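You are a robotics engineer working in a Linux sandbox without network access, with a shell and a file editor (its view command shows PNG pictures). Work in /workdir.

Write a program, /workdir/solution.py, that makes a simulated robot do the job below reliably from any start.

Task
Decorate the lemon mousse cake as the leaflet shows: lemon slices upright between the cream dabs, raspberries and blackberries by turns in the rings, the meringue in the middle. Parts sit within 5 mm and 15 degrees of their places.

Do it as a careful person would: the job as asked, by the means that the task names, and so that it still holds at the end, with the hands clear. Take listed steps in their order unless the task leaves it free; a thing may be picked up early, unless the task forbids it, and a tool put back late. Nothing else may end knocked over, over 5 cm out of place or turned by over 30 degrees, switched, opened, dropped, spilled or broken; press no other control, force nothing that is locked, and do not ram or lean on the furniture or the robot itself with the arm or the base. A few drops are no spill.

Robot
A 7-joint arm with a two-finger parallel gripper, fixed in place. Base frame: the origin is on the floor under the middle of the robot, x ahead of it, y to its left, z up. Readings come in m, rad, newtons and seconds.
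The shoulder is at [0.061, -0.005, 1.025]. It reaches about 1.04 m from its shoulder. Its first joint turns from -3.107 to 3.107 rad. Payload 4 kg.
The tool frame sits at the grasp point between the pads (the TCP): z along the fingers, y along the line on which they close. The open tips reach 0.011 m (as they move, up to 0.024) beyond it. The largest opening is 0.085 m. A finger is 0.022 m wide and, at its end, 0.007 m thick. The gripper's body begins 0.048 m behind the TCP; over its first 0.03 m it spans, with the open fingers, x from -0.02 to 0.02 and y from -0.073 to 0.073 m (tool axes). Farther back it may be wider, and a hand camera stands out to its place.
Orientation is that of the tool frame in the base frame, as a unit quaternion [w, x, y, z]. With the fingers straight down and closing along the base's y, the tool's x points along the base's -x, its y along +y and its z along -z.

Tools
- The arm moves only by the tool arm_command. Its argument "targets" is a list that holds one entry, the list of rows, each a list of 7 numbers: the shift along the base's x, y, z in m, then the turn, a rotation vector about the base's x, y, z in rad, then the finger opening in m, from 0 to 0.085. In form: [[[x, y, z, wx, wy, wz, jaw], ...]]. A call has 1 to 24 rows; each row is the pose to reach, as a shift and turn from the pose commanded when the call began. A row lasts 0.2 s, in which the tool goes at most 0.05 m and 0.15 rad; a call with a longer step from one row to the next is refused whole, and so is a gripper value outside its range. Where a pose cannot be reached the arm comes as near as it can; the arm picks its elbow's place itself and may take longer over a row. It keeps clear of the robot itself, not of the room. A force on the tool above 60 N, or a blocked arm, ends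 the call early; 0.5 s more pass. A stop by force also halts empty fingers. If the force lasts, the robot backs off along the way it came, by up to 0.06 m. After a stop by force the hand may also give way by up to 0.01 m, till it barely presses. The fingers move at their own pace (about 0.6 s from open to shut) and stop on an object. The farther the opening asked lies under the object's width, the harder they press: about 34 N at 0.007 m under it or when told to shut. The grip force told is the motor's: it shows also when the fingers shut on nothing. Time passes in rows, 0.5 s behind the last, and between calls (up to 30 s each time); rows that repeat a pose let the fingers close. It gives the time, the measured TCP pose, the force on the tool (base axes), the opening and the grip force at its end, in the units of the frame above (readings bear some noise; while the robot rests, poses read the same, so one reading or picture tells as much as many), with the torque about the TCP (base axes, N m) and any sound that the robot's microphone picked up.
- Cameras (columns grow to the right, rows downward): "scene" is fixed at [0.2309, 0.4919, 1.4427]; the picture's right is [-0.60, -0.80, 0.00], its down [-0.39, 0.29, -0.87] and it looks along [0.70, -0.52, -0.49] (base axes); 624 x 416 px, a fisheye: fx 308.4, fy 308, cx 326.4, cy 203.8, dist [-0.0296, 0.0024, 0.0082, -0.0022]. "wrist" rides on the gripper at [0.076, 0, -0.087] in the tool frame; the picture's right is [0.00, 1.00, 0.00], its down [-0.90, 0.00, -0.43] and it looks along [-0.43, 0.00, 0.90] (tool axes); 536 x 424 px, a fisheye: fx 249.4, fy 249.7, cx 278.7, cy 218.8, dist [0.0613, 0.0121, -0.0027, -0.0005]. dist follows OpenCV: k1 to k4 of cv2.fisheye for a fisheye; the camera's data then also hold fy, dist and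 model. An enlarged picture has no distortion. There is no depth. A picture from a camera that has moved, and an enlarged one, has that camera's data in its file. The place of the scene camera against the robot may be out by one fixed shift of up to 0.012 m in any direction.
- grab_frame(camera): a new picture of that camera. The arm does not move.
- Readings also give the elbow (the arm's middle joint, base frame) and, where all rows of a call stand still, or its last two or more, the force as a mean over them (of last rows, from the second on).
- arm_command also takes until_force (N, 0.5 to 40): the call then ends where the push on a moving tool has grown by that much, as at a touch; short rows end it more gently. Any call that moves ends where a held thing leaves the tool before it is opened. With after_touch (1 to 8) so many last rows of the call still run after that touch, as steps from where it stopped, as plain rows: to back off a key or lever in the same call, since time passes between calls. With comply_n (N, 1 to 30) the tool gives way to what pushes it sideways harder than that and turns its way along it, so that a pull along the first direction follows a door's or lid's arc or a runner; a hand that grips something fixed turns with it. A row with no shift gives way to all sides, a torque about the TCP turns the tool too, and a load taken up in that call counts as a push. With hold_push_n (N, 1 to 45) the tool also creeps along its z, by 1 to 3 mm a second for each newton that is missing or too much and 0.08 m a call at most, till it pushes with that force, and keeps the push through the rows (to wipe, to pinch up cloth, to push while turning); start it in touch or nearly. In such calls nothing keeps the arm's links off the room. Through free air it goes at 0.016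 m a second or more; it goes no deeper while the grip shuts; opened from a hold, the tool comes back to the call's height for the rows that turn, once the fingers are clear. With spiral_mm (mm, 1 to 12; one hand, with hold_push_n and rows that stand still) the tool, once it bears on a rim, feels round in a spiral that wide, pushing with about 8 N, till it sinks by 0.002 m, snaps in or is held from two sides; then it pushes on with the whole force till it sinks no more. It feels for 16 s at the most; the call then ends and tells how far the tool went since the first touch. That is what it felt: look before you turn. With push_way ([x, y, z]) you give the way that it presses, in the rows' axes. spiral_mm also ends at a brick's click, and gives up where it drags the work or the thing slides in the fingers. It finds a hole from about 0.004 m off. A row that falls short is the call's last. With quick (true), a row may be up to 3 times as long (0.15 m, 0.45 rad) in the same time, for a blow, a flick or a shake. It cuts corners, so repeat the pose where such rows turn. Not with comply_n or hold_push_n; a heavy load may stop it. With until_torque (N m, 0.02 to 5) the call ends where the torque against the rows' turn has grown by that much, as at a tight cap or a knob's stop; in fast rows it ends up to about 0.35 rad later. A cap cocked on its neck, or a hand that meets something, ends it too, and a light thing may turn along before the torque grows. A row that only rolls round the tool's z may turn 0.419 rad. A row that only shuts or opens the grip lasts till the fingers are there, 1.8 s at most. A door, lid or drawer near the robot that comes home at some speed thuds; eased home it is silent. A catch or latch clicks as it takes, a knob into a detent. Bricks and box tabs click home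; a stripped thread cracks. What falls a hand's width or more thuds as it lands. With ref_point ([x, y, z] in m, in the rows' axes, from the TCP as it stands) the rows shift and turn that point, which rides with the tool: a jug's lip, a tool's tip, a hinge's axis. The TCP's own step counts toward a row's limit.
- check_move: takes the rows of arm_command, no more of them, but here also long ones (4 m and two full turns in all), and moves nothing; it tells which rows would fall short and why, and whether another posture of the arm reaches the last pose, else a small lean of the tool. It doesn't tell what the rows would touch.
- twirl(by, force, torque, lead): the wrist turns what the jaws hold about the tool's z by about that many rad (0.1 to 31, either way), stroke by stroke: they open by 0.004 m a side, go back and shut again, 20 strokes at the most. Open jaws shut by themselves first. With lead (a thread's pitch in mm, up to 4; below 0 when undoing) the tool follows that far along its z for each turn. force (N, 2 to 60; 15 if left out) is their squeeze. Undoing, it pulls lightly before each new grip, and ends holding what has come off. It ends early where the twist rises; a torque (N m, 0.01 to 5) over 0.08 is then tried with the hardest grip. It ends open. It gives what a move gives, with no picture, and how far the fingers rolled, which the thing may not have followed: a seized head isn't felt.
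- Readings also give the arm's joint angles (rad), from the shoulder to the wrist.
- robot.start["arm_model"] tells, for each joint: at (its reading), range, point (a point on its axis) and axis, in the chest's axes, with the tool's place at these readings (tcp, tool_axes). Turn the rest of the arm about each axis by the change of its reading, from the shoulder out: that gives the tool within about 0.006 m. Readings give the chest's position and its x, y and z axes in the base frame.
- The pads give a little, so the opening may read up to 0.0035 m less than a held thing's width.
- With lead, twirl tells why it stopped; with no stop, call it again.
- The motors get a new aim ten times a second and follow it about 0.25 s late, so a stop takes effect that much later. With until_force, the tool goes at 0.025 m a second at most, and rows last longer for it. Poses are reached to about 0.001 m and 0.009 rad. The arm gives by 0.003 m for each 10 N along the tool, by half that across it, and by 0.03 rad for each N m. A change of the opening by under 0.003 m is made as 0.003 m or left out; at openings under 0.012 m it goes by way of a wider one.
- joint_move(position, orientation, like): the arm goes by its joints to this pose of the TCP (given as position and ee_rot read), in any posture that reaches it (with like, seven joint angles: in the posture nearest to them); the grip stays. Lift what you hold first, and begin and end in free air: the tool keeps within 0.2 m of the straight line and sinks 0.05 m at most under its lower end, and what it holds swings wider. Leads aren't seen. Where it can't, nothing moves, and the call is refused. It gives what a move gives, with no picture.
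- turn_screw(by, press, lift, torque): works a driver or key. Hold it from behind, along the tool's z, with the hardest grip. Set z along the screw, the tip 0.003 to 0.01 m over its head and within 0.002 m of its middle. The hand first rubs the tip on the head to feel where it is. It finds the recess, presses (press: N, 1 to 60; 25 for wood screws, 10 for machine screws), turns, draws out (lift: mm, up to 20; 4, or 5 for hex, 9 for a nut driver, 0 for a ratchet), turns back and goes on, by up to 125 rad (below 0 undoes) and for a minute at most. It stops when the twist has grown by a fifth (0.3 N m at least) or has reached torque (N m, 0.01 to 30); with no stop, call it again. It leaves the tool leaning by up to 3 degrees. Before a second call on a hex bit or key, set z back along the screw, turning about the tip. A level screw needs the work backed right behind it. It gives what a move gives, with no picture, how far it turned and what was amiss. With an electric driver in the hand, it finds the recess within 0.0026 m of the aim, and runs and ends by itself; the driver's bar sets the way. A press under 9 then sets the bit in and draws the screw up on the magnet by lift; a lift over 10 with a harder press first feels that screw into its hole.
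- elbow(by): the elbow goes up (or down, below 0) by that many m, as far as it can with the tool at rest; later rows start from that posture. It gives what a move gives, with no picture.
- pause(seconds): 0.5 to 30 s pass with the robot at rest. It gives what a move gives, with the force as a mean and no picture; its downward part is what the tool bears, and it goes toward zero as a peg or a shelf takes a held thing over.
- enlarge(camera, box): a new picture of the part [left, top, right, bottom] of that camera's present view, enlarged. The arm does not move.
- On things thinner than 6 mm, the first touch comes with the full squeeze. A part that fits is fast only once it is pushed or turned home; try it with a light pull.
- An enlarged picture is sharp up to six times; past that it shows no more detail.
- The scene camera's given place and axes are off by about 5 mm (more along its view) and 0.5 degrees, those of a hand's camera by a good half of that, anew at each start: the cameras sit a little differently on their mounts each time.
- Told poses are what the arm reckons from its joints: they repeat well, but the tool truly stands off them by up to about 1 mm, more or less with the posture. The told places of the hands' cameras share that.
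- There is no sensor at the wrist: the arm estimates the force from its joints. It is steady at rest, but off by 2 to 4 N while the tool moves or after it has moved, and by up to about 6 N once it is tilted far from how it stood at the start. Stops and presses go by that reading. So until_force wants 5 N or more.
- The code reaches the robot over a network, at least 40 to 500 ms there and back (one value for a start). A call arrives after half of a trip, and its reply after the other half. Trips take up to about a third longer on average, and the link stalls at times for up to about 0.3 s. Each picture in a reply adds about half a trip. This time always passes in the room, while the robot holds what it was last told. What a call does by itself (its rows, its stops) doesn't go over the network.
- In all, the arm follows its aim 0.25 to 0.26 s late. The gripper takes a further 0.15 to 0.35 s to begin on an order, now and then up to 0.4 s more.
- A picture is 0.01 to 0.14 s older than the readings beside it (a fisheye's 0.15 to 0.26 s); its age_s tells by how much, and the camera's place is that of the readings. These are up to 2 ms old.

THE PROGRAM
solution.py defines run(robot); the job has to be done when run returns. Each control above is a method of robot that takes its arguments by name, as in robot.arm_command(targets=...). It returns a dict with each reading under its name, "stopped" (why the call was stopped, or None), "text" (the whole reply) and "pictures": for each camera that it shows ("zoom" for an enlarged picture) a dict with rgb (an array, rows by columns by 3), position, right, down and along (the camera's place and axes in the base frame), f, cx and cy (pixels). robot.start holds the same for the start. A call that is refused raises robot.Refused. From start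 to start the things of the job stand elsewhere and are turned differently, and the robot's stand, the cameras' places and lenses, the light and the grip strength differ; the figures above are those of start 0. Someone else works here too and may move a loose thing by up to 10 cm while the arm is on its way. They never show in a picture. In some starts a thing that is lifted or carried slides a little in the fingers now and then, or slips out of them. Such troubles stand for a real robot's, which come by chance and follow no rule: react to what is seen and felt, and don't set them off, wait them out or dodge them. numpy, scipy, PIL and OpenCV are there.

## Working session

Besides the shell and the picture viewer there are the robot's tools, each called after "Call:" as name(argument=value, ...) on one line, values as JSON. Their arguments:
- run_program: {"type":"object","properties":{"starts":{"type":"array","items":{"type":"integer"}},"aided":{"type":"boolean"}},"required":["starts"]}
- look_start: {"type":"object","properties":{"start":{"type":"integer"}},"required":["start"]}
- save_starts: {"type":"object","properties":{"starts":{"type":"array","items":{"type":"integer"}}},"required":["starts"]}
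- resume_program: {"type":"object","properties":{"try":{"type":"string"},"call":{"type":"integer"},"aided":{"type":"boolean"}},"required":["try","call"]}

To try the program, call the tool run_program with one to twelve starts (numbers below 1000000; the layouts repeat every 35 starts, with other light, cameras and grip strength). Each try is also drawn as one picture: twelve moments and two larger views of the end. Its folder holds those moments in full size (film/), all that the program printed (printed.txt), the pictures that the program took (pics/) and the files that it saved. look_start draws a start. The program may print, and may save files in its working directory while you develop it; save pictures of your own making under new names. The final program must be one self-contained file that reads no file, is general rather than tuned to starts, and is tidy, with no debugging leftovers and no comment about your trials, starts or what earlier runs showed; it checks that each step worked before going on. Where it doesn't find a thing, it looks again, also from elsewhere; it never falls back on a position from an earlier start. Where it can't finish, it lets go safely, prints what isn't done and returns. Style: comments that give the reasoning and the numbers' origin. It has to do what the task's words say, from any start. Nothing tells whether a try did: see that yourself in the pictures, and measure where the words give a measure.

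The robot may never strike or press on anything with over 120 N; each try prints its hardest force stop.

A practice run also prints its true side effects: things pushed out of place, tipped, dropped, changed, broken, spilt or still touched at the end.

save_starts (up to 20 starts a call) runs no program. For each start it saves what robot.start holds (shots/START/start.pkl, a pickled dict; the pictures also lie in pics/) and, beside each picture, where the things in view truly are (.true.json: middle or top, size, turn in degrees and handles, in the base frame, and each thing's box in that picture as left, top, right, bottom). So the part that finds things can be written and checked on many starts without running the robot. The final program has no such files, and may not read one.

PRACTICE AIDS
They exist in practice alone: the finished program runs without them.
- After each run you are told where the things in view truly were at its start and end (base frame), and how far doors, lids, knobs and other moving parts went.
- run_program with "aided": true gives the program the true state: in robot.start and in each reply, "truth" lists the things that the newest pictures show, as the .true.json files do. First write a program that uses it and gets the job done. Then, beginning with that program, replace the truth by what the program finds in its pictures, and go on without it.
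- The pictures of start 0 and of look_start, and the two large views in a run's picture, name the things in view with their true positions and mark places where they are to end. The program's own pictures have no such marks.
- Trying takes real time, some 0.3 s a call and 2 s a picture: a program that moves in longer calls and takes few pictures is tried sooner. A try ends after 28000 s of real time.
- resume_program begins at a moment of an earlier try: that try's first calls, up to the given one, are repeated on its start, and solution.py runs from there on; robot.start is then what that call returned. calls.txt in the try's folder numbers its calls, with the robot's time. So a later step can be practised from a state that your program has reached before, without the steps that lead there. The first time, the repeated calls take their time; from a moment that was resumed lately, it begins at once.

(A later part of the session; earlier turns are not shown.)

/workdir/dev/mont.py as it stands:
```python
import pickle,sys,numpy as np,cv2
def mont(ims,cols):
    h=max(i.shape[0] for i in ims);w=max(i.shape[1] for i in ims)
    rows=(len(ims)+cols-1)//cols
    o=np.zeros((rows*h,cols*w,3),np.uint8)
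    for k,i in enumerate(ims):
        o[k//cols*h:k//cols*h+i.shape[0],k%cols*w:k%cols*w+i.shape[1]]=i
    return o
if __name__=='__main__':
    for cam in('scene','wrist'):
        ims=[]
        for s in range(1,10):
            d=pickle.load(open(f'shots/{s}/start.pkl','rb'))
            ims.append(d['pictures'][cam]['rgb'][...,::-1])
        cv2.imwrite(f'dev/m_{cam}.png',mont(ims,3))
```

Call:
run_program(starts=[140001,140004,140005,140008,140010,140013,140016,140021,140025,140027,140030,140033])

```text
start 140001: the program ran to its end; ended at 807 s after 538 calls; force stops 0; side effects: none; picture: runs/044_start140001/film.png
truly, at the start (base frame, m): lemon mousse cake middle [0.585, 0.345, 0.784], turned -34.0 degrees; lemon slice middle [0.428, 0.446, 0.76], turned -135.0 degrees; lemon slice middle [0.406, 0.468, 0.76], turned -135.0 degrees; lemon slice middle [0.384, 0.49, 0.76], turned -135.0 degrees; lemon slice middle [0.362, 0.512, 0.76], turned -135.0 degrees; lemon slice middle [0.34, 0.534, 0.76], turned -135.0 degrees; lemon slice middle [0.319, 0.555, 0.76], turned -135.0 degrees; raspberry middle [0.733, 0.139, 0.758], turned 171.0 degrees; blackberry middle [0.663, 0.104, 0.753], turned 140.0 degrees; raspberry middle [0.844, 0.053, 0.751], turned 134.0 degrees; blackberry middle [0.635, 0.139, 0.753], turned -128.0 degrees; raspberry middle [0.881, 0.096, 0.751], turned -156.0 degrees; blackberry middle [0.73, 0.213, 0.76], turned -160.0 degrees; toasted meringue middle [0.811, 0.093, 0.764], turned -116.0 degrees
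truly, at the end (base frame, m): lemon mousse cake middle [0.585, 0.345, 0.784], turned -34.0 degrees; lemon slice middle [0.645, 0.374, 0.83], turned -154.0 degrees; lemon slice middle [0.59, 0.412, 0.83], turned -94.0 degrees; lemon slice middle [0.641, 0.309, 0.83], turned 146.0 degrees; lemon slice middle [0.529, 0.383, 0.83], turned 146.0 degrees; lemon slice middle [0.58, 0.278, 0.83], turned -94.0 degrees; lemon slice middle [0.524, 0.316, 0.83], turned -154.0 degrees; raspberry middle [0.661, 0.34, 0.829], turned -118.0 degrees; blackberry middle [0.51, 0.35, 0.831], turned -164.0 degrees; raspberry middle [0.551, 0.414, 0.829], turned 11.0 degrees; blackberry middle [0.619, 0.278, 0.831], turned -101.0 degrees; raspberry middle [0.543, 0.283, 0.829], turned 171.0 degrees; blackberry middle [0.628, 0.409, 0.831], turned -147.0 degrees; toasted meringue middle [0.585, 0.345, 0.834], turned -89.0 degrees; fruit slice rack middle [0.373, 0.501, 0.748], turned -45.0 degrees

start 140004: the program ran to its end; ended at 945 s after 659 calls; force stops 0; side effects: none; picture: runs/044_start140004/film.png
truly, at the start (base frame, m): lemon mousse cake middle [0.496, 0.388, 0.784], turned -51.0 degrees; lemon slice middle [0.345, 0.502, 0.76], turned -122.0 degrees; lemon slice middle [0.318, 0.519, 0.76], turned -122.0 degrees; lemon slice middle [0.292, 0.535, 0.76], turned -122.0 degrees; lemon slice middle [0.266, 0.552, 0.76], turned -122.0 degrees; lemon slice middle [0.24, 0.569, 0.76], turned -122.0 degrees; lemon slice middle [0.214, 0.585, 0.76], turned -122.0 degrees; blackberry middle [0.591, 0.247, 0.753], turned -160.0 degrees; raspberry middle [0.622, 0.195, 0.758], turned 140.0 degrees; blackberry middle [0.825, 0.154, 0.75], turned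 -107.0 degrees; toasted meringue middle [0.739, 0.187, 0.764], turned -62.0 degrees; fruit slice rack middle [0.279, 0.544, 0.748], turned -32.0 degrees
truly, at the end (base frame, m): lemon mousse cake middle [0.496, 0.388, 0.784], turned -51.0 degrees; lemon slice middle [0.52, 0.451, 0.83], turned -111.0 degrees; lemon slice middle [0.563, 0.399, 0.83], turned -171.0 degrees; lemon slice middle [0.47, 0.325, 0.83], turned -112.0 degrees; lemon slice middle [0.429, 0.379, 0.83], turned -172.0 degrees; lemon slice middle [0.538, 0.335, 0.83], turned 128.0 degrees; lemon slice middle [0.453, 0.441, 0.83], turned -51.0 degrees; raspberry middle [0.436, 0.341, 0.829], turned 62.0 degrees; blackberry middle [0.507, 0.313, 0.831], turned -107.0 degrees; raspberry middle [0.484, 0.464, 0.829], turned 132.0 degrees; blackberry middle [0.424, 0.416, 0.831], turned 5.0 degrees; raspberry middle [0.566, 0.361, 0.829], turned 64.0 degrees; blackberry middle [0.555, 0.435, 0.831], turned -120.0 degrees; toasted meringue middle [0.496, 0.389, 0.834], turned -39.0 degrees
Looking again: a move ended early: stopped in row 3: the held thing left the tool; the commanded pose is now the measured one
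Looking again: a move ended early: stopped in row 5: the held thing left the tool; the commanded pose is now the measured one
Looking again: a move ended early: stopped in row 4: the held thing left the tool; the commanded pose is now the measured one

start 140005: the program ran to its end; ended at 805 s after 567 calls; force stops 0; side effects: none; picture: runs/044_start140005/film.png
truly, at the start (base frame, m): lemon mousse cake middle [0.543, 0.237, 0.784], turned -45.0 degrees; lemon slice middle [0.352, 0.367, 0.76], turned -148.0 degrees; lemon slice middle [0.336, 0.393, 0.76], turned -148.0 degrees; lemon slice middle [0.319, 0.419, 0.76], turned -148.0 degrees; lemon slice middle [0.303, 0.446, 0.76], turned -148.0 degrees; lemon slice middle [0.286, 0.472, 0.76], turned -148.0 degrees; lemon slice middle [0.27, 0.498, 0.76], turned -148.0 degrees; blackberry middle [0.649, -0.02, 0.75], turned 140.0 degrees; raspberry middle [0.797, 0.045, 0.751], turned -118.0 degrees; raspberry middle [0.583, 0.047, 0.751], turned 91.0 degrees; blackberry middle [0.707, 0.083, 0.761], turned 104.0 degrees; toasted meringue middle [0.733, 0.033, 0.764], turned 135.0 degrees; fruit slice rack middle [0.311, 0.432, 0.748], turned -58.0 degrees
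truly, at the end (base frame, m): lemon mousse cake middle [0.543, 0.237, 0.784], turned -45.0 degrees; lemon slice middle [0.608, 0.254, 0.83], turned -165.0 degrees; lemon slice middle [0.56, 0.301, 0.83], turned -106.0 degrees; lemon slice middle [0.591, 0.188, 0.83], turned 135.0 degrees; lemon slice middle [0.496, 0.284, 0.83], turned 135.0 degrees; lemon slice middle [0.525, 0.172, 0.83], turned -105.0 degrees; lemon slice middle [0.478, 0.219, 0.83], turned -165.0 degrees; raspberry middle [0.523, 0.31, 0.829], turned -99.0 degrees; blackberry middle [0.561, 0.163, 0.831], turned -58.0 degrees; raspberry middle [0.488, 0.183, 0.829], turned 168.0 degrees; blackberry middle [0.469, 0.256, 0.831], turned -155.0 degrees; raspberry middle [0.616, 0.216, 0.829], turned 120.0 degrees; blackberry middle [0.597, 0.29, 0.831], turned 103.0 degrees; toasted meringue middle [0.543, 0.237, 0.834], turned 165.0 degrees

start 140008: the program ran to its end; ended at 874 s after 627 calls; force stops 0; side effects: none; picture: runs/044_start140008/film.png
truly, at the start (base frame, m): lemon mousse cake middle [0.581, 0.4, 0.784], turned -35.0 degrees; lemon slice middle [0.455, 0.543, 0.76], turned -144.0 degrees; lemon slice middle [0.436, 0.568, 0.76], turned -144.0 degrees; lemon slice middle [0.418, 0.593, 0.76], turned -144.0 degrees; lemon slice middle [0.4, 0.618, 0.76], turned -144.0 degrees; lemon slice middle [0.381, 0.643, 0.76], turned -144.0 degrees; lemon slice middle [0.363, 0.668, 0.76], turned -144.0 degrees; raspberry middle [0.702, 0.137, 0.751], turned 149.0 degrees; blackberry middle [0.635, 0.199, 0.753], turned -9.0 degrees; raspberry middle [0.733, 0.286, 0.759], turned -173.0 degrees; blackberry middle [0.781, 0.059, 0.753], turned 72.0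 degrees; raspberry middle [0.863, 0.192, 0.751], turned 137.0 degrees; blackberry middle [0.672, 0.281, 0.75], turned 30.0 degrees; toasted meringue middle [0.804, 0.175, 0.764], turned 135.0 degrees
truly, at the end (base frame, m): lemon mousse cake middle [0.581, 0.4, 0.784], turned -35.0 degrees; lemon slice middle [0.643, 0.429, 0.83], turned -155.0 degrees; lemon slice middle [0.52, 0.372, 0.83], turned -155.0 degrees; lemon slice middle [0.587, 0.466, 0.83], turned -95.0 degrees; lemon slice middle [0.637, 0.362, 0.83], turned 145.0 degrees; lemon slice middle [0.526, 0.439, 0.83], turned 145.0 degrees; lemon slice middle [0.575, 0.333, 0.83], turned -95.0 degrees; raspberry middle [0.548, 0.469, 0.829], turned 127.0 degrees; blackberry middle [0.505, 0.407, 0.831], turned 71.0 degrees; raspberry middle [0.657, 0.394, 0.829], turned -134.0 degrees; blackberry middle [0.625, 0.462, 0.831], turned 52.0 degrees; raspberry middle [0.537, 0.338, 0.829], turned 88.0 degrees; blackberry middle [0.612, 0.331, 0.831], turned 14.0 degrees; toasted meringue middle [0.581, 0.401, 0.834], turned 161.0 degrees
Looking again: a move ended early: stopped in row 4: the held thing left the tool; the commanded pose is now the measured one
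Looking again: the blackberry is not where it was

start 140010: the program ran to its end; ended at 1214 s after 742 calls; force stops 0; side effects: none; picture: runs/044_start140010/film.png
truly, at the start (base frame, m): lemon mousse cake middle [0.413, 0.457, 0.784], turned -43.0 degrees; lemon slice middle [0.251, 0.552, 0.76], turned -135.0 degrees; lemon slice middle [0.229, 0.574, 0.76], turned -135.0 degrees; lemon slice middle [0.208, 0.596, 0.76], turned -135.0 degrees; lemon slice middle [0.186, 0.618, 0.76], turned -135.0 degrees; lemon slice middle [0.164, 0.64, 0.76], turned -135.0 degrees; lemon slice middle [0.142, 0.661, 0.76], turned -135.0 degrees; raspberry middle [0.659, 0.128, 0.75], turned 45.0 degrees; blackberry middle [0.612, 0.302, 0.753], turned 49.0 degrees; raspberry middle [0.643, 0.268, 0.751], turned -23.0 degrees; blackberry middle [0.502, 0.224, 0.76], turned -141.0 degrees; raspberry middle [0.553, 0.283, 0.758], turned -179.0 degrees; blackberry middle [0.709, 0.201, 0.753], turned 85.0 degrees; toasted meringue middle [0.625, 0.205, 0.764], turned 140.0 degrees; china berry board middle [0.575, 0.215, 0.744], turned -40.0 degrees
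truly, at the end (base frame, m): lemon mousse cake middle [0.413, 0.457, 0.784], turned -43.0 degrees; lemon slice middle [0.429, 0.523, 0.83], turned -103.0 degrees; lemon slice middle [0.477, 0.477, 0.83], turned -163.0 degrees; lemon slice middle [0.364, 0.503, 0.83], turned -43.0 degrees; lemon slice middle [0.462, 0.412, 0.83], turned 137.0 degrees; lemon slice middle [0.164, 0.64, 0.76], turned -135.0 degrees; lemon slice middle [0.35, 0.438, 0.83], turned -163.0 degrees; raspberry middle [0.362, 0.402, 0.829], turned 156.0 degrees; blackberry middle [0.34, 0.474, 0.831], turned 95.0 degrees; raspberry middle [0.488, 0.44, 0.829], turned 23.0 degrees; blackberry middle [0.435, 0.385, 0.831], turned -152.0 degrees; raspberry middle [0.391, 0.53, 0.829], turned -134.0 degrees; blackberry middle [0.466, 0.513, 0.831], turned 148.0 degrees; toasted meringue middle [0.412, 0.457, 0.834], turned 171.0 degrees
Looking again: the lemon slice is not where it seemed
Looking again: the lemon slice is not where it seemed
Looking again: the lemon slice is not where it seemed
Looking again: the lemon slice is not where it seemed
Looking again: the lemon slice is not where it seemed
Looking again: the lemon slice is not where it seemed
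Looking again: the lemon slice is not where it seemed
Looking again: the lemon slice is not where it seemed
Looking again: the lemon slice is not where it seemed
Looking again: the lemon slice is not where it seemed
Looking again: the lemon slice is not where it seemed
Looking again: the lemon slice is not where it seemed
Looking again: the lemon slice is not where it seemed
Looking again: the lemon slice is not where it seemed
Looking again: the lemon slice is not where it seemed
Looking again: the lemon slice is not where it seemed
Looking again: the lemon slice is not where it seemed
Looking again: the lemon slice is not where it seemed
Looking again: the lemon slice is not where it seemed
Looking again: the lemon slice is not where it seemed
Not done: a lemon slice is missing from its place.

start 140013: the program ran to its end; ended at 855 s after 588 calls; force stops 0; side effects: none; picture: runs/044_start140013/film.png
truly, at the start (base frame, m): lemon mousse cake middle [0.53, 0.381, 0.784], turned -40.0 degrees; lemon slice middle [0.42, 0.508, 0.76], turned -136.0 degrees; lemon slice middle [0.398, 0.53, 0.76], turned -136.0 degrees; lemon slice middle [0.377, 0.552, 0.76], turned -136.0 degrees; lemon slice middle [0.355, 0.575, 0.76], turned -136.0 degrees; lemon slice middle [0.334, 0.597, 0.76], turned -136.0 degrees; lemon slice middle [0.312, 0.619, 0.76], turned -136.0 degrees; raspberry middle [0.727, 0.105, 0.751], turned -51.0 degrees; blackberry middle [0.795, 0.257, 0.753], turned 55.0 degrees; raspberry middle [0.737, 0.277, 0.758], turned 25.0 degrees; blackberry middle [0.835, 0.141, 0.76], turned -13.0 degrees; raspberry middle [0.769, 0.148, 0.758], turned 108.0 degrees; blackberry middle [0.682, 0.159, 0.753], turned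 -122.0 degrees; toasted meringue middle [0.804, 0.175, 0.764], turned 135.0 degrees; fruit slice rack middle [0.366, 0.564, 0.748], turned -46.0 degrees
truly, at the end (base frame, m): lemon mousse cake middle [0.53, 0.381, 0.784], turned -40.0 degrees; lemon slice middle [0.467, 0.359, 0.83], turned -160.0 degrees; lemon slice middle [0.594, 0.404, 0.83], turned -160.0 degrees; lemon slice middle [0.542, 0.447, 0.83], turned -101.0 degrees; lemon slice middle [0.582, 0.337, 0.83], turned 139.0 degrees; lemon slice middle [0.479, 0.425, 0.83], turned 139.0 degrees; lemon slice middle [0.518, 0.316, 0.83], turned -101.0 degrees; raspberry middle [0.481, 0.324, 0.829], turned -60.0 degrees; blackberry middle [0.556, 0.308, 0.831], turned 30.0 degrees; raspberry middle [0.605, 0.367, 0.829], turned 59.0 degrees; blackberry middle [0.455, 0.394, 0.831], turned 65.0 degrees; raspberry middle [0.505, 0.452, 0.829], turned 128.0 degrees; blackberry middle [0.58, 0.44, 0.831], turned -148.0 degrees; toasted meringue middle [0.531, 0.381, 0.834], turned 170.0 degrees
Looking again: a move ended early: stopped in row 5: the held thing left the tool; the commanded pose is now the measured one
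Looking again: the lemon slice is not where it seemed
Looking again: the lemon slice is not where it seemed
Looking again: the lemon slice is not where it seemed

start 140016: the program ran to its end; ended at 762 s after 540 calls; force stops 0; side effects: none; picture: runs/044_start140016/film.png
truly, at the start (base frame, m): lemon mousse cake middle [0.528, 0.454, 0.784], turned -50.0 degrees; lemon slice middle [0.393, 0.552, 0.76], turned -135.0 degrees; lemon slice middle [0.371, 0.574, 0.76], turned -135.0 degrees; lemon slice middle [0.349, 0.596, 0.76], turned -135.0 degrees; lemon slice middle [0.327, 0.618, 0.76], turned -135.0 degrees; lemon slice middle [0.305, 0.64, 0.76], turned -135.0 degrees; lemon slice middle [0.283, 0.661, 0.76], turned -135.0 degrees; raspberry middle [0.718, 0.123, 0.751], turned 15.0 degrees; blackberry middle [0.668, 0.169, 0.753], turned -43.0 degrees; raspberry middle [0.788, 0.252, 0.758], turned 175.0 degrees; blackberry middle [0.601, 0.254, 0.753], turned 6.0 degrees; raspberry middle [0.85, 0.201, 0.758], turned -135.0 degrees; blackberry middle [0.636, 0.2, 0.753], turned 162.0 degrees; toasted meringue middle [0.802, 0.214, 0.764], turned 128.0 degrees
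truly, at the end (base frame, m): lemon mousse cake middle [0.528, 0.454, 0.784], turned -50.0 degrees; lemon slice middle [0.551, 0.516, 0.83], turned -110.0 degrees; lemon slice middle [0.593, 0.464, 0.83], turned -171.0 degrees; lemon slice middle [0.485, 0.505, 0.83], turned -51.0 degrees; lemon slice middle [0.572, 0.401, 0.83], turned 129.0 degrees; lemon slice middle [0.461, 0.443, 0.83], turned -171.0 degrees; lemon slice middle [0.504, 0.391, 0.83], turned -111.0 degrees; raspberry middle [0.599, 0.427, 0.829], turned 70.0 degrees; blackberry middle [0.586, 0.501, 0.831], turned 28.0 degrees; raspberry middle [0.515, 0.528, 0.829], turned -129.0 degrees; blackberry middle [0.54, 0.379, 0.831], turned -14.0 degrees; raspberry middle [0.469, 0.405, 0.829], turned 161.0 degrees; blackberry middle [0.456, 0.48, 0.831], turned -144.0 degrees; toasted meringue middle [0.528, 0.453, 0.834], turned -132.0 degrees

start 140021: the program ran to its end; ended at 786 s after 491 calls; force stops 0; side effects: none; picture: runs/044_start140021/film.png
truly, at the start (base frame, m): lemon mousse cake middle [0.555, 0.335, 0.784], turned -41.0 degrees; lemon slice middle [0.396, 0.41, 0.76], turned -131.0 degrees; lemon slice middle [0.373, 0.43, 0.76], turned -131.0 degrees; lemon slice middle [0.349, 0.451, 0.76], turned -131.0 degrees; lemon slice middle [0.326, 0.471, 0.76], turned -131.0 degrees; lemon slice middle [0.302, 0.491, 0.76], turned -131.0 degrees; lemon slice middle [0.279, 0.512, 0.76], turned -131.0 degrees; raspberry middle [0.727, -0.037, 0.751], turned 34.0 degrees; blackberry middle [0.725, 0.241, 0.753], turned 59.0 degrees; raspberry middle [0.76, 0.127, 0.758], turned -158.0 degrees; blackberry middle [0.772, 0.031, 0.76], turned 5.0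 degrees; raspberry middle [0.695, -0.003, 0.751], turned -12.0 degrees; blackberry middle [0.832, 0.063, 0.76], turned -61.0 degrees; toasted meringue middle [0.788, 0.077, 0.764], turned 142.0 degrees; china berry board middle [0.738, 0.085, 0.744], turned -38.0 degrees
truly, at the end (base frame, m): lemon mousse cake middle [0.555, 0.335, 0.784], turned -41.0 degrees; lemon slice middle [0.619, 0.357, 0.83], turned -161.0 degrees; lemon slice middle [0.568, 0.401, 0.83], turned -101.0 degrees; lemon slice middle [0.606, 0.292, 0.83], turned 139.0 degrees; lemon slice middle [0.505, 0.378, 0.83], turned 139.0 degrees; lemon slice middle [0.542, 0.27, 0.83], turned -101.0 degrees; lemon slice middle [0.492, 0.313, 0.83], turned -161.0 degrees; raspberry middle [0.506, 0.278, 0.829], turned 53.0 degrees; blackberry middle [0.48, 0.35, 0.831], turned 122.0 degrees; raspberry middle [0.63, 0.321, 0.829], turned -108.0 degrees; blackberry middle [0.605, 0.393, 0.831], turned 9.0 degrees; raspberry middle [0.531, 0.407, 0.829], turned 8.0 degrees; blackberry middle [0.58, 0.263, 0.831], turned -56.0 degrees; toasted meringue middle [0.555, 0.335, 0.834], turned 161.0 degrees; fruit slice rack middle [0.338, 0.461, 0.748], turned -41.0 degrees

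start 140025: the program ran to its end; ended at 1599 s after 944 calls; force stops 0; side effects: none; picture: runs/044_start140025/film.png
truly, at the start (base frame, m): lemon mousse cake middle [0.544, 0.251, 0.784], turned -48.0 degrees; lemon slice middle [0.385, 0.33, 0.76], turned -145.0 degrees; lemon slice middle [0.368, 0.356, 0.76], turned -145.0 degrees; lemon slice middle [0.35, 0.381, 0.76], turned -145.0 degrees; lemon slice middle [0.333, 0.407, 0.76], turned -145.0 degrees; lemon slice middle [0.315, 0.432, 0.76], turned -145.0 degrees; lemon slice middle [0.297, 0.458, 0.76], turned -145.0 degrees; raspberry middle [0.824, -0.059, 0.749], turned 49.0 degrees; blackberry middle [0.703, 0.031, 0.761], turned 85.0 degrees; raspberry middle [0.723, -0.025, 0.759], turned 177.0 degrees; blackberry middle [0.587, 0.034, 0.753], turned -140.0 degrees; raspberry middle [0.902, -0.013, 0.751], turned 130.0 degrees; blackberry middle [0.654, -0.016, 0.753], turned -133.0 degrees; toasted meringue middle [0.769, -0.002, 0.764], turned 135.0 degrees
truly, at the end (base frame, m): lemon mousse cake middle [0.544, 0.251, 0.784], turned -48.0 degrees; lemon slice middle [0.386, 0.333, 0.759], turned -145.0 degrees; lemon slice middle [0.609, 0.264, 0.83], turned -168.0 degrees; lemon slice middle [0.564, 0.315, 0.83], turned -108.0 degrees; lemon slice middle [0.589, 0.201, 0.83], turned 132.0 degrees; lemon slice middle [0.499, 0.301, 0.83], turned 132.0 degrees; lemon slice middle [0.522, 0.188, 0.83], turned -108.0 degrees; raspberry middle [0.528, 0.325, 0.829], turned 142.0 degrees; blackberry middle [0.601, 0.302, 0.831], turned 96.0 degrees; raspberry middle [0.616, 0.228, 0.829], turned -111.0 degrees; blackberry middle [0.472, 0.274, 0.831],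 turned -68.0 degrees; raspberry middle [0.487, 0.201, 0.829], turned 82.0 degrees; blackberry middle [0.559, 0.177, 0.831], turned -166.0 degrees; toasted meringue middle [0.544, 0.251, 0.834], turned 162.0 degrees; fruit slice rack middle [0.343, 0.392, 0.748], turned -55.0 degrees
Looking again: a move ended early: stopped in row 4: the held thing left the tool; the commanded pose is now the measured one
Looking again: the lemon slice is no longer in the fingers
Looking again: the lemon slice cannot be got at
Looking again: the lemon slice cannot be got at
Looking again: the lemon slice cannot be got at
Looking again: the lemon slice cannot be got at
Looking again: the lemon slice cannot be got at
Looking again: the lemon slice cannot be got at
Looking again: the lemon slice cannot be got at
Looking again: the lemon slice cannot be got at
Looking again: the lemon slice cannot be got at
Looking again: the lemon slice cannot be got at
Looking again: the lemon slice cannot be got at
Looking again: the lemon slice cannot be got at
Looking again: the lemon slice is not where it seemed
Looking again: the lemon slice is not where it seemed
Looking again: the lemon slice is not where it seemed
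Looking again: the lemon slice is not where it seemed
Looking again: the lemon slice is not where it seemed
Looking again: the lemon slice is not where it seemed
Looking again: the lemon slice is not where it seemed
Looking again: the lemon slice is not where it seemed
Looking again: the lemon slice is not where it seemed
Looking again: the lemon slice is not where it seemed
Looking again: the lemon slice is not where it seemed
Looking again: the lemon slice is not where it seemed
Looking again: the lemon slice is not where it seemed
Looking again: the lemon slice is not where it seemed
Looking again: the lemon slice is not where it seemed
Looking again: the lemon slice is not where it seemed
Looking again: the lemon slice is not where it seemed
Looking again: the lemon slice is not where it seemed
Not done: a lemon slice is missing from its place.

start 140027: the program ran to its end; ended at 998 s after 659 calls; force stops 0; side effects: none; picture: runs/044_start140027/film.png
truly, at the start (base frame, m): lemon mousse cake middle [0.49, 0.32, 0.784], turned -59.0 degrees; lemon slice middle [0.371, 0.459, 0.76], turned -129.0 degrees; lemon slice middle [0.347, 0.478, 0.76], turned -129.0 degrees; lemon slice middle [0.323, 0.498, 0.76], turned -129.0 degrees; lemon slice middle [0.299, 0.517, 0.76], turned -129.0 degrees; lemon slice middle [0.275, 0.537, 0.76], turned -129.0 degrees; lemon slice middle [0.25, 0.556, 0.76], turned -129.0 degrees; raspberry middle [0.662, 0.168, 0.758], turned 111.0 degrees; blackberry middle [0.706, 0.002, 0.753], turned -50.0 degrees; raspberry middle [0.739, 0.055, 0.758], turned 69.0 degrees; blackberry middle [0.63, 0.213, 0.753], turned -81.0 degrees; raspberry middle [0.708, 0.206, 0.758], turned 60.0 degrees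; blackberry middle [0.738, 0.178, 0.76], turned 3.0 degrees; toasted meringue middle [0.774, 0.11, 0.764], turned 140.0 degrees; fruit slice rack middle [0.311, 0.507, 0.748], turned -39.0 degrees
truly, at the end (base frame, m): lemon mousse cake middle [0.49, 0.32, 0.784], turned -59.0 degrees; lemon slice middle [0.523, 0.379, 0.83], turned -119.0 degrees; lemon slice middle [0.557, 0.322, 0.83], turned -179.0 degrees; lemon slice middle [0.456, 0.378, 0.83], turned -59.0 degrees; lemon slice middle [0.525, 0.263, 0.83], turned 121.0 degrees; lemon slice middle [0.423, 0.319, 0.83], turned -179.0 degrees; lemon slice middle [0.458, 0.261, 0.83], turned -119.0 degrees; raspberry middle [0.488, 0.396, 0.829], turned 99.0 degrees; blackberry middle [0.555, 0.361, 0.831], turned -49.0 degrees; raspberry middle [0.425, 0.281, 0.829], turned 130.0 degrees; blackberry middle [0.492, 0.244, 0.831], turned -95.0 degrees; raspberry middle [0.557, 0.283, 0.829], turned 119.0 degrees; blackberry middle [0.424, 0.356, 0.831], turned 50.0 degrees; toasted meringue middle [0.491, 0.321, 0.834], turned 155.0 degrees
Looking again: a move ended early: stopped in row 5: the held thing left the tool; the commanded pose is now the measured one
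Looking again: a move ended early: stopped in row 5: the held thing left the tool; the commanded pose is now the measured one

start 140030: the program ran to its end; ended at 995 s after 622 calls; force stops 0; side effects: none; picture: runs/044_start140030/film.png
truly, at the start (base frame, m): lemon mousse cake middle [0.563, 0.328, 0.784], turned -51.0 degrees; lemon slice middle [0.435, 0.45, 0.76], turned -140.0 degrees; lemon slice middle [0.415, 0.473, 0.76], turned -140.0 degrees; lemon slice middle [0.395, 0.497, 0.76], turned -140.0 degrees; lemon slice middle [0.376, 0.521, 0.76], turned -140.0 degrees; lemon slice middle [0.356, 0.545, 0.76], turned -140.0 degrees; lemon slice middle [0.336, 0.569, 0.76], turned -140.0 degrees; raspberry middle [0.784, 0.196, 0.75], turned 131.0 degrees; blackberry middle [0.741, 0.246, 0.753], turned 150.0 degrees; raspberry middle [0.626, 0.144, 0.751], turned -133.0 degrees; blackberry middle [0.857, 0.124, 0.753], turned 20.0 degrees; raspberry middle [0.764, 0.003, 0.75], turned 139.0 degrees; blackberry middle [0.681, 0.085, 0.753], turned 94.0 degrees; toasted meringue middle [0.804, 0.104, 0.764], turned 135.0 degrees
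truly, at the end (base frame, m): lemon mousse cake middle [0.616, 0.294, 0.784], turned -51.0 degrees; lemon slice middle [0.682, 0.304, 0.83], turned -171.0 degrees; lemon slice middle [0.64, 0.357, 0.83], turned -110.0 degrees; lemon slice middle [0.659, 0.241, 0.83], turned 129.0 degrees; lemon slice middle [0.574, 0.346, 0.83], turned 129.0 degrees; lemon slice middle [0.592, 0.231, 0.83], turned -111.0 degrees; lemon slice middle [0.55, 0.283, 0.83], turned -171.0 degrees; raspberry middle [0.604, 0.368, 0.829], turned 12.0 degrees; blackberry middle [0.629, 0.218, 0.831], turned -156.0 degrees; raspberry middle [0.687, 0.266, 0.829], turned -137.0 degrees; blackberry middle [0.545, 0.321, 0.831], turned 73.0 degrees; raspberry middle [0.558, 0.246, 0.829], turned 126.0 degrees; blackberry middle [0.675, 0.342, 0.831], turned 73.0 degrees; toasted meringue middle [0.616, 0.294, 0.834], turned 145.0 degrees
Looking again: the cake has been moved

start 140033: the program ran to its end; ended at 780 s after 539 calls; force stops 0; side effects: none; picture: runs/044_start140033/film.png
truly, at the start (base frame, m): lemon mousse cake middle [0.468, 0.452, 0.784], turned -31.0 degrees; lemon slice middle [0.357, 0.587, 0.76], turned -135.0 degrees; lemon slice middle [0.336, 0.609, 0.76], turned -135.0 degrees; lemon slice middle [0.314, 0.631, 0.76], turned -135.0 degrees; lemon slice middle [0.292, 0.653, 0.76], turned -135.0 degrees; lemon slice middle [0.27, 0.675, 0.76], turned -135.0 degrees; lemon slice middle [0.248, 0.697, 0.76], turned -135.0 degrees; raspberry middle [0.63, 0.298, 0.758], turned 132.0 degrees; blackberry middle [0.671, 0.415, 0.753], turned -43.0 degrees; raspberry middle [0.596, 0.327, 0.751], turned 47.0 degrees; blackberry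 middle [0.568, 0.264, 0.753], turned 75.0 degrees; raspberry middle [0.654, 0.252, 0.758], turned -178.0 degrees; blackberry middle [0.71, 0.138, 0.753], turned -59.0 degrees; toasted meringue middle [0.745, 0.25, 0.764], turned 132.0 degrees; fruit slice rack middle [0.303, 0.642, 0.748], turned -45.0 degrees
truly, at the end (base frame, m): lemon mousse cake middle [0.468, 0.452, 0.784], turned -31.0 degrees; lemon slice middle [0.527, 0.485, 0.83], turned -151.0 degrees; lemon slice middle [0.469, 0.52, 0.83], turned -91.0 degrees; lemon slice middle [0.526, 0.418, 0.83], turned 149.0 degrees; lemon slice middle [0.411, 0.488, 0.83], turned 149.0 degrees; lemon slice middle [0.466, 0.386, 0.83], turned -91.0 degrees; lemon slice middle [0.409, 0.42, 0.83], turned -151.0 degrees; raspberry middle [0.431, 0.519, 0.829], turned 130.0 degrees; blackberry middle [0.505, 0.385, 0.831], turned -43.0 degrees; raspberry middle [0.544, 0.451, 0.829], turned -178.0 degrees; blackberry middle [0.508, 0.518, 0.831], turned 74.0 degrees; raspberry middle [0.428, 0.388, 0.829], turned 180.0 degrees; blackberry middle [0.392, 0.454, 0.831], turned 0.0 degrees; toasted meringue middle [0.468, 0.452, 0.834], turned 162.0 degrees
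Looking again: the blackberry is not where it was
```

```bash
cd /workdir/dev; cat t_v.py; ls ../runs/044_start140010/pics | wc -l; grep -E "enlarge|grab|elbow|pause" ../runs/044_start140010/calls.txt | awk '{printf "%s%s ", $1, substr($4,1,2)}' | sed -E 's/([0-9]+pa )+/P /g' | cut -c1-2500; echo; ls ../runs/044_start140010/pics | grep png | sed -n '60,75p' | tr '\n' ' '
```

```text
import glob,os,cv2,sys,json,numpy as np
from mont import mont
run,a,b=sys.argv[1],int(sys.argv[2]),int(sys.argv[3]); pat=sys.argv[4] if len(sys.argv)>4 else ''
fs=sorted((int(os.path.basename(f).split('_')[0]),f) for f in glob.glob(f'/workdir/runs/{run}/pics/*{pat}.png'))
ims=[]
for n,f in fs:
    if a<=n<=b:
        im=cv2.imread(f); k=210/im.shape[0]; im=cv2.resize(im,None,fx=k,fy=k,interpolation=cv2.INTER_AREA)
        im=cv2.copyMakeBorder(im,0,0,0,max(0,266-im.shape[1]),0)[:, :266]; cv2.putText(im,str(n),(2,16),0,.6,(255,255,0),2); ims.append(im)
print(len(ims)); cv2.imwrite('a.png',mont(ims,6))
424
3gr 5en 8en 9en 11gr 13el 14gr 16en 18en 20en P 29gr 31gr 45en 47en 49el 50gr 52en 54en 56en P 64gr 66gr 80en 82en 84el 85gr 87en 89en 91en P 99gr 101gr 115en 117en 119el 120gr 122en 124en 126en P 134gr 136gr 150en 152en 154el 155gr 157en 159en 161en P 169gr 171gr 185en 187en 189el 190gr 192en 194en 196en P 204gr 206gr 220en 222en 224el 225gr 227el 228gr 230en 232en 234el 235gr 237el 238gr 240en 242en 244el 245gr 247el 248gr 250el 251gr 253en 255en 257el 258gr 260el 261gr 263el 264gr 266en 268en 270el 271gr 273el 274gr 276el 277gr 279en 281en 283el 284gr 286el 287gr 289el 290gr 292en 294en 296el 297gr 299el 300gr 302el 303gr 305en 307en 309el 310gr 312el 313gr 315el 316gr 318en 320en 322el 323gr 325el 326gr 328el 329gr 331en 333en 335el 336gr 338el 339gr 341el 342gr 344en 346en 348el 349gr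 351en 353en 355en P 364gr 366gr 380en 382en 384el 385gr 387en 389en 391en P 400gr 402gr 416en 418en 420el 421gr 423en 425en 427en P 451el 452gr 454en 456en 458en P 467gr 469gr 483en 485en 487el 488gr 490en 492en 494en P 503gr 505gr 519en 521en 523el 524gr 526en 528en 530en P 539gr 541gr 555en 557en 559el 560gr 562en 564en 566en P 575gr 577gr P 592en 594en 596el 597gr 599en 601en 603el 604gr 606el 607gr 609el 610gr 612en 614en 616el 617gr 619el 620gr 622el 623gr 625en 627en 629el 630gr 632el 633gr 635el 636gr 638en 640en 642el 643gr 645el 646gr 648el 649gr 651en 653en 655el 656gr 658el 659gr 661el 662gr 664en 666en 668el 669gr 671el 672gr 674el 675gr 677en 679en 681el 682gr 684el 685gr 687el 688gr 690en 692en 694el 695gr 697el 698gr 700el 701gr 703en 705en 707el 708gr 710el 711gr 713el 714gr 716en 718en 720el 721gr 723el 724gr 726el 727gr 729en 732en 734el 735gr 737en 739en 741el 742gr 

275_wrist.png 278_wrist.png 280_zoom.png 282_zoom.png 286_wrist.png 289_wrist.png 292_wrist.png 294_zoom.png 296_zoom.png 300_wrist.png 303_wrist.png 306_wrist.png 308_zoom.png 310_zoom.png 314_wrist.png 317_wrist.png 
```

```bash
cd /workdir/dev; cat src/70_table.py
```

```text
# ------------------------------------------------------------------ the table

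BOARD, RACK = (0.190, 0.110), (0.190, 0.080)
SHELF = 0.008  # the board's top and the floor of the rack's pockets, over the table
CELL = 0.003
ROUGH = 0.018  # how far a guess from one distant view may be off; the slices stand 31 mm apart


def disc(diameter):
    cells = int(diameter / CELL) | 1
    return cv2.getStructuringElement(cv2.MORPH_ELLIPSE, (cells, cells))


def slab(pose, size, grow=0.0):
    """The corners of a board or rack whose frame lies in the middle of its underside."""
    x, y = size[0] / 2 + grow, size[1] / 2 + grow
    return pose(np.array([[a, b, z] for z in (0, SHELF)
                          for a, b in ((x, y), (-x, y), (-x, -y), (x, -y))]))


def corner_distance(u, v):
    """The distance from the quarter plane where u and v are below 0; within it, it is negative."""
    return np.hypot(np.maximum(u, 0), np.maximum(v, 0)) + np.minimum(np.maximum(u, v), 0)


def fit_slab(view, pose, size):
    """The board or rack moved onto the edges between white and wood that the view shows."""
    for reach in (0.008, 0.005, 0.003):
        points, normals = hull_outline(view, slab(pose, size), 0.004)
        offsets, fall = find_edges(view, -view.warm, points, normals, reach)
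        pose = pose.nudged(robust_step(
            lever_rows(points, normals, pose.p), offsets, view.shows(points) * (fall > 0.1),
            0.001, np.array([0.01, 0.01, 0, 0, 0, 0.1])))
    return pose


class TablePlan:
    """A picture redrawn as a plan of the table top round the cake, its cells sorted by colour."""

    def __init__(self, view, cake):
        self.view, self.z = view, cake.p[2] - CAKE_HEIGHT
        self.middle = cake.p - CAKE_HEIGHT * UP
        ticks = np.arange(-220, 221) * CELL
        x, y = np.meshgrid(cake.p[0] + ticks, cake.p[1] + ticks)
        self.points = np.dstack([x, y, np.full_like(x, self.z)])
        pixels = view.project(self.points + SHELF / 2 * UP)
        spokes = level(around(36))
        self.cake = self.behind(cake(np.vstack([(PLATE_RADIUS + 0.005) * spokes - 0.068 * UP,
                                                (CAKE_RADIUS + 0.003) * spokes,
                                                0.092 * spokes + 0.025 * UP])))
        seen = (view.sample(view.free, pixels) > 0.99) & ~self.cake
        warm, yellow, purple, light = (view.sample(image, pixels) for image in (
            view.warm, view.yellow, view.purple, view.log[..., 1].copy()))
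        self.darkening = -np.dstack([*np.gradient(light)[::-1], 0 * light]) * seen[..., None]
        # Most of what lies round the cake is bare wood. The floor is wood too, but mostly darker.
        bare = seen & (gap(self.points, cake.p) < 0.4) & (warm > 0.2)
        if not bare.any():
            raise Trouble("the table is not in view")
        plain = seen & (light > np.median(light[bare]) - 0.6) & (purple < 0.1)
        self.white = plain & (warm < 0.35 * np.median(warm[bare]))
        self.yellow = seen & (yellow > 0.45)
        self.wood = plain & ~self.white & ~self.yellow

    def cells(self, points):
        return np.int32(np.round((points - self.points[0, 0])[..., :2] / CELL))

    def behind(self, points):
        """The cells that a convex body covers in the picture."""
        mask = np.zeros(self.points.shape[:2], np.uint8)
        shadow = self.view.on_level(self.view.project(points), self.z + SHELF / 2)
        return cv2.fillConvexPoly(mask, cv2.convexHull(self.cells(shadow)), 1) > 0

    def find_edge(self, shoulder):
        """The table's front edge, as a cost and a frame on it whose x points off the table.

        Where the floor mirrors a lamp it has the table's colour, but the edge is still by far the
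        longest straight line at which it gets darker towards the robot.
        """
        steep = np.linalg.norm(self.darkening, axis=2) > 0.06  # more than the wood's grain
        points, falls = self.points[steep] - self.middle, unit(self.darkening[steep])
        lines = []
        for way in heading(shoulder - self.middle) + np.arange(-1, 1, 0.01):
            out = level(way)
            votes, far = np.histogram(points @ out, np.arange(0.05, 0.5, CELL), weights=falls @ out)
            votes = np.convolve(votes, np.ones(3), "same")
            lines.append((-votes.max(), Pose(self.middle + far[votes.argmax()] * out,
                                             turn(way * UP))))
        return cheapest(lines)

    def find_slab(self, size):
        """A rectangle of this size that is white within and wood without, on all four sides."""
        signed = np.float32(self.white) - self.wood
        middle = (len(signed) // 2,) * 2
        best, pose = 0.3, None
        for yaw in around(72)[:36]:
            spin = cv2.getRotationMatrix2D(middle, np.degrees(yaw), 1)
            turned = cv2.warpAffine(signed, spin, signed.shape)
            sides = []
            for axis, across, along in ((1, *size), (0, *size[::-1])):
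                window = (3, int(along / CELL))
                band = cv2.blur(turned, window if axis else window[::-1])
                for sign in (1, -1):
                    inner, outer = (sign * round(across / 2 / CELL + k) for k in (-2.5, 2.5))
                    sides.append((np.roll(band, inner, axis) - np.roll(band, outer, axis)) / 2)
            _, score, _, cell = cv2.minMaxLoc(np.min(sides, 0) + 0.1 * (np.mean(sides, 0) - 1))
            if score > best:
                cell = cv2.invertAffineTransform(spin) @ [*cell, 1]
                best, pose = score, Pose(self.points[0, 0] + [*cell * CELL, 0], turn(yaw * UP))
        return pose and fit_slab(self.view, pose, size)

    def find_leaflet(self, taken, shoulder):
        """The foot of a big white sheet with yellow pictures: its middle, with y to the back."""
        sheet = cv2.morphologyEx(np.uint8((self.white | self.yellow) & ~taken), cv2.MORPH_CLOSE,
                                 disc(0.015))
        sheet = cv2.morphologyEx(np.uint8(ndimage.binary_fill_holes(sheet)), cv2.MORPH_OPEN,
                                 disc(0.02))
        count, labels = cv2.connectedComponents(sheet)
        white, yellow = (np.bincount(labels[mask], minlength=count) * CELL ** 2
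                         for mask in (self.white, self.yellow))
        prints = np.minimum(white / 4, yellow)[1:]
        if count < 2 or prints.max() < 0.002:
            return None
        outline = cv2.findContours(np.uint8(labels == 1 + prints.argmax()), cv2.RETR_EXTERNAL,
                                   cv2.CHAIN_APPROX_NONE)[0][0]
        u, v = cv2.approxPolyDP(outline, 0.015 / CELL, True)[:, 0].T
        corners = self.points[v, u]
        # The foot is 0.42 m long and faces the robot; other white things may adjoin the sheet.
        sides = [(a, b) for a, b in zip(corners, np.roll(corners, 1, 0))
                 if 0.3 < gap(a, b) < 0.46 and abs(unit(b - a) @ unit(a + b - 2 * shoulder)) < 0.5]
        return cheapest((gap((a + b) / 2, self.middle), Pose((a + b) / 2, turn(
            heading((b - a) * np.cross(b - a, a - shoulder)[2]) * UP))) for a, b in sides)[1]

    def open_top(self, taken):
        """The cells where parts may lie: the wood and all that it surrounds, such as the board."""
        top = cv2.morphologyEx(np.uint8(self.wood | taken), cv2.MORPH_OPEN, disc(0.02))
        labels = cv2.connectedComponents(top)[1]
        top = np.uint8(labels == labels[len(labels) // 2, len(labels) // 2])
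        return ndimage.binary_fill_holes(cv2.morphologyEx(top, cv2.MORPH_CLOSE, disc(0.05)))


class World:
    """What is known of the things on the table."""

    def __init__(self, cake, shoulder):
        self.cake, self.shoulder = cake, shoulder
        self.board = self.rack = self.leaflet = None
        self.edge = np.inf, None  # the table's front edge, from the view that showed most of it
        self.loose = []   # the parts that are not placed; each look from above begins anew
        self.strays = []  # those that such a look may miss: on the cake, or just set down
        self.placed = []  # the PLACES that have been seen filled
        self.spots = np.zeros((0, 3))  # bare table to set a part down on
        self.plan = self.top = None    # the last TablePlan, and its cells where parts may lie

    @property
    def table(self):
        return self.cake.p[2] - CAKE_HEIGHT

    @property
    def decoration(self):
        return [place.moved(self.cake) for place in self.placed]

    def floor(self, points):
        return np.where(gap(points, self.cake.p) < CAKE_RADIUS - 0.004, self.cake.p[2], self.table)

    def on_cake(self, part):
        return part.middle[2] > self.cake.p[2]

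    def on_board(self, part):
        return bool(self.board) and all(2 * np.abs(self.board.inverse()(part.middle)[:2]) < BOARD)

    def on_top(self, point):
        """Whether the point is over the table, rather than over the floor or the leaflet."""
        u, v = np.clip(self.plan.cells(point), 0, len(self.top) - 1)
        return self.top[v, u]

    def is_placed(self, part):
        return any(part.kind is other.kind and apart(part, other) < 0.012
                   for other in self.decoration)

    def forget(self, part, within=0.004):
        """Takes the part off the lists, with all others that lie within that distance of it."""
        for parts in (self.loose, self.strays):
            parts[:] = [other for other in parts
                        if other.kind is not part.kind or gap(part.middle, other.middle) > within]

    def note(self, parts):
        """Enters parts that have been measured, in place of the rough guesses at them."""
        for part in parts:
            self.forget(part, ROUGH)
        for part in parts:
            if not self.is_placed(part):
                filled = [place for place in PLACES if sits(part, place.moved(self.cake))]
                self.placed += filled
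                if not filled:
                    (self.strays if self.on_cake(part) else self.loose).append(part)

    def track_cake(self, view):
        """Follows the cake in this view; tells whether it was seen."""
        cake = fit_cake(view, self.cake)
        if cake is None or gap(cake.p, self.cake.p) > 0.003:
            found = find_cake(view)
            if found is None or abs(found.p[2] - self.cake.p[2]) > 0.01:
                return False
            # The cake looks the same every 60 degrees: take it to have turned the least.
            yaw = wrap(6 * (heading(found.R[:, 0]) - heading(self.cake.R[:, 0]))) / 6
            cake = Pose(np.r_[found.p[:2], self.cake.p[2]], turn(yaw * UP) @ self.cake.R)
        self.strays = [part.moved(cake * self.cake.inverse()) if self.on_cake(part) else part
                       for part in self.strays]
        self.cake = cake
        return True

    def read_table(self, view):
        """Takes the board, the rack, the leaflet, the loose parts and bare spots from a view."""
        plan = TablePlan(view, self.cake)
        self.board = plan.find_slab(BOARD) or self.board
        self.rack = plan.find_slab(RACK) or self.rack
        taken = plan.cake.copy()
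        for pose, size in ((self.board, BOARD), (self.rack, RACK)):
            if pose:
                taken |= plan.behind(slab(pose, size, 0.006))
        self.leaflet = plan.find_leaflet(taken, self.shoulder) or self.leaflet
        self.edge = cheapest([self.edge, plan.find_edge(self.shoulder)])
        top = plan.open_top(taken) & (self.edge[1].inverse()(plan.points)[..., 0] < 0)
        if self.leaflet:  # the parts in its pictures are not to be had
            x, y, _ = self.leaflet.inverse()(plan.points).T.swapaxes(1, 2)
            top &= (y < 0) | (np.abs(x) > 0.21 + y)
        # A spot is 40 mm from all things, for the fingers, and 60 mm from the edges: berries roll.
        bare = (cv2.erode(np.uint8(plan.wood & ~taken), disc(0.08))
                & cv2.erode(np.uint8(top), disc(0.12))) > 0
        handy = np.abs(gap(plan.points, self.shoulder) - 0.53) < 0.17  # room to lean either way
        self.plan, self.top = plan, top
        self.spots = plan.points[::12, ::12][(bare & handy)[::12, ::12]]

        self.loose = []
        # From straight above, a standing slice shows little more than 6 mm by 6 mm of colour.
        for kind, least, most in ((MERINGUE, 0.015, 0.045), (SLICE, 0.006, 0.07),
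                                  (RASPBERRY, 0.008, 0.045), (BLACKBERRY, 0.008, 0.045)):
            mask = colour_mask(view, kind)
            if kind is MERINGUE:  # it has the colour of the wood
                mask = mask & self.board_top(view)
            for patch in blobs(view, mask, plan.middle, 0, least / 2):
                part = self.guess(view, patch, kind)
                u, v = np.clip(plan.cells(view.on_level(patch.mean(0), plan.z)), 0, len(top) - 1)
                if (top[v, u] and least < np.sqrt(len(patch)) / view.scale(part.middle) < most
                        and not (kind is SLICE and plan.cake[v, u]) and not self.is_placed(part)):
                    self.loose.append(part)

    def guess(self, view, patch, kind):
        """A rough pose for the part that a patch shows: upright, along the patch's length."""
        points = view.on_level(patch, self.cake.p[2] + 0.012)
        if gap(points.mean(0), self.cake.p) > CAKE_RADIUS:
            points = view.on_level(patch, self.table + SHELF / 2 + kind.middle[2])
        length = np.linalg.eigh(np.cov(points.T))[1][:, 2]
        return Part(kind, Pose(points.mean(0) - kind.middle, turn(heading(length) * UP)))

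    def changes(self, before, after, kind):
        """Guesses at a part where two views from the same place differ, and no known part lies."""
        if np.linalg.norm(before.eye.p - after.eye.p) > 0.01:
            return []
        v, u = np.indices(after.free.shape)
        pixels = before.project(after.on_level(np.dstack([u, v]), self.table + CAKE_HEIGHT / 2))
        old = before.sample(before.log, pixels)
        new = after.log - np.median((after.log - old)[after.free > 0], 0)
        # The views match to a pixel, and their grain stays under 0.08.
        near = np.ones((3, 3))
        change = np.maximum(new - cv2.dilate(old, near), cv2.erode(old, near) - new).max(2)
        mask = (change > 0.1) & (before.sample(before.free, pixels) > 0.99)
        guesses = (self.guess(after, patch, kind)
                   for patch in blobs(after, mask, self.cake.p, 0.012, 0.007))
        return [guess for guess in guesses if self.on_top(guess.middle)
                and all(gap(guess.middle, part.middle) > 0.012 for part in self.loose)]

    def board_top(self, view):
        """The pixels that show the board's top, less a rim of 3 mm."""
        mask = np.zeros(view.free.shape, np.uint8)
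        if self.board:
            corners = slab(self.board, BOARD, -0.003)[4:]
            rim = np.linspace(corners, np.roll(corners, 1, 0), 8)[::-1].swapaxes(0, 1)
            cv2.fillPoly(mask, [np.int32(view.project(rim.reshape(-1, 3)).round())], 1)
        return mask > 0

    def blocks(self):
        """All that the hand must miss, as upright blocks with rounded corners.

        A row holds x, y, heading, half length, half width, rounding and the top's height.
        """
        cake, table = self.cake, self.table
        rows = [(*cake.p[:2], 0, 0, 0, CAKE_RADIUS, cake.p[2]),
                (*cake.p[:2], 0, 0, 0, PLATE_RADIUS, table + 0.014)]
        for middle, radius in RINGS:
            rows.append((*cake(middle)[:2], 0, 0, 0, radius + CREAM_RADIUS, cake.p[2] + 0.006))
        for way in around(6) + heading(cake.R[:, 0]):  # two rows of dabs, 19 mm apart
            rows.append((*(cake.p + SLOT_ORBIT * level(way))[:2], way, 0.012, 0.010, 0.005,
                         cake.p[2] + DAB_HEIGHT))
        for pose, size in ((self.board, BOARD), (self.rack, RACK)):
            if pose:
                rows.append((*pose.p[:2], heading(pose.R[:, 0]), size[0] / 2, size[1] / 2, 0,
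                             table + SHELF))
        for x in (np.arange(6) - 2.5) * 0.031 if self.rack else ():  # its pockets, 13 by 58 mm
            rows.append((*self.rack(x * level(0.0))[:2], heading(self.rack.R[:, 0]), 0.006, 0.028,
                         0.002, table + 2 * SHELF))
        # The leaflet, 0.42 m wide, leans back by 1 in 2 up to 0.27 m: here a flight of steps.
        for front in np.arange(0, 0.13, 0.02) if self.leaflet else ():
            rows.append((*self.leaflet(np.array([0, (front + 0.2) / 2, 0]))[:2],
                         heading(self.leaflet.R[:, 0]), 0.23, (0.2 - front) / 2, 0.003,
                         table + 2 * front + 0.04))
        for part in self.loose + self.strays + self.decoration:
            top, middle = part.points[:, 2].max(), part.middle
            if part.kind is SLICE:
                (x, y), size, angle = cv2.minAreaRect(np.float32(part.points[:, :2]))
                rows.append((x, y, np.radians(angle), size[0] / 2, size[1] / 2, 0, top))
            else:
                rows.append((*middle[:2], 0, 0, 0, gap(part.points, middle).max(), top))
        return np.array(rows)

    def clearance(self, points, blocks):
        """The least distance from the points to the blocks and the table, up to 30 mm."""
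        least = min(points[:, 2].min() - self.table, 0.03)
        reach = np.hypot(blocks[:, 3], blocks[:, 4]) + blocks[:, 5] + 0.03
        outside = np.maximum(points.min(0)[:2] - blocks[:, :2], blocks[:, :2] - points.max(0)[:2])
        for x, y, way, length, width, rounding, top in blocks[outside.max(1) < reach]:
            low = points[points[:, 2] < top + least]
            if len(low):
                dx, dy = low[:, 0] - x, low[:, 1] - y
                u = np.abs(dx * np.cos(way) + dy * np.sin(way)) - length
                v = np.abs(dy * np.cos(way) - dx * np.sin(way)) - width
                least = min(least, corner_distance(corner_distance(u, v) - rounding,
                                                   low[:, 2] - top).min())
        return least

    def stood(self, part):
        """The part upright on the table, a shelf or the cake, or None if it is far from that.

        Two views tell a height to 2 mm, and the tops are 8 mm apart. They tell a berry's lean to
        0.25 rad, but one that has fallen lies at 1.2 rad or more.
        """
        foot = part.middle - part.kind.middle
        rise = min(np.array([self.table, self.table + SHELF, self.cake.p[2]]) - foot[2], key=abs)
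        if abs(rise) < (0.006 if self.on_cake(part) else 0.004) and part.tilt < 0.45:
            return Part(part.kind, Pose(foot + rise * UP, turn(heading(part.pose.R[:, 0]) * UP)))
        return None

    def slices(self, views, centre, radius, expected=()):
        """The slices round a point, from the lines on their faces."""
        found = find_slices(views, centre, radius, self.floor, expected)
        for k, part in enumerate(found):
            if part.tilt < 0.12 and (stood := self.stood(part)):
                found[k], _ = fit_face(views, stood, (0.003, 0.003, 0), (0, 0, 0.1))
            else:  # a grip on one that lies flat needs its height over the table to 1 mm
                sunk = max(self.table - part.points[:, 2].min(), 0)
                found[k] = Part(SLICE, part.pose.shifted(sunk * UP))
            say('slice', found[k].pose.p, 'tilt', round(np.degrees(part.tilt)), found[k].upright, err(found[k]))  #DBG
        return found

    def outline(self, views, part, reach):
        """The part's tangent planes. Off the cake, only edges tell the meringue from the wood."""
        by_edges = part.kind is MERINGUE and not self.on_cake(part)
        return np.vstack([edge_planes(view, part, reach) if by_edges else patch_planes(view, part)
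                          for view in views])

    def locate(self, guess, views):
        """The pose of the round part near this guess, from its outlines in two views."""
        kind = guess.kind
        part = Part(kind, Pose(guess.middle - kind.middle, np.eye(3)))
        # The meringue's outline is much the same either way up, so it is first taken as upright:
        # if it has fallen over, that puts it 14 mm too high.
        for reach in (0.008, 0.004, 0.002) if kind is MERINGUE else ():
            planes = self.outline(views, part, reach)
            part, misfit = fit_planes(planes, part, [0.01] * 3, [0] * 3)
            if reach == 0.002: say('   upright z', (part.pose.p[2] - self.floor(part.pose.p)) * 1e3, misfit * 1e3)  #DBG
        if kind is MERINGUE and not self.on_cake(guess):
            # Only the white board shows its edges so clearly that this fit can be trusted.
            if not (self.on_board(part) and self.stood(part) and misfit < 0.0012):
                part = trace_meringue(views, guess.middle, (self.table, self.table + SHELF))
                planes = self.outline(views, part, 0.002)
                _, misfit = fit_planes(planes, part, [0] * 3, [0] * 3)
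        elif kind is not MERINGUE or not self.stood(part):
            planes = self.outline(views, part, None)
            part, misfit = search_planes(planes, kind)
        say('   raw tilt', kind.name, round(np.degrees(part.tilt)), err(part))  #DBG
        if stood := self.stood(part):
            part, misfit = fit_planes(planes, stood, [0.01, 0.01, 0], [0, 0, 0])
        say('locate', kind.name, part.pose.p, 'tilt', round(np.degrees(part.tilt)), 'misfit', misfit * 1e3, len(planes), err(part))  #DBG
        # A true fit is within 0.7 mm as a rule; the meringue's patch on the cake is more ragged.
        ragged = kind is MERINGUE and self.on_cake(part)
        if len(planes) < 30 or misfit > (0.0017 if ragged else 0.0012):
            raise Trouble(f"what lies there has not the shape of a {kind.name}")
        # Of its like turns, take the one with a level x.
        return Part(kind, Pose(part.pose.p, tilted(part.tilt, heading(part.axis) + np.pi / 2)))
```

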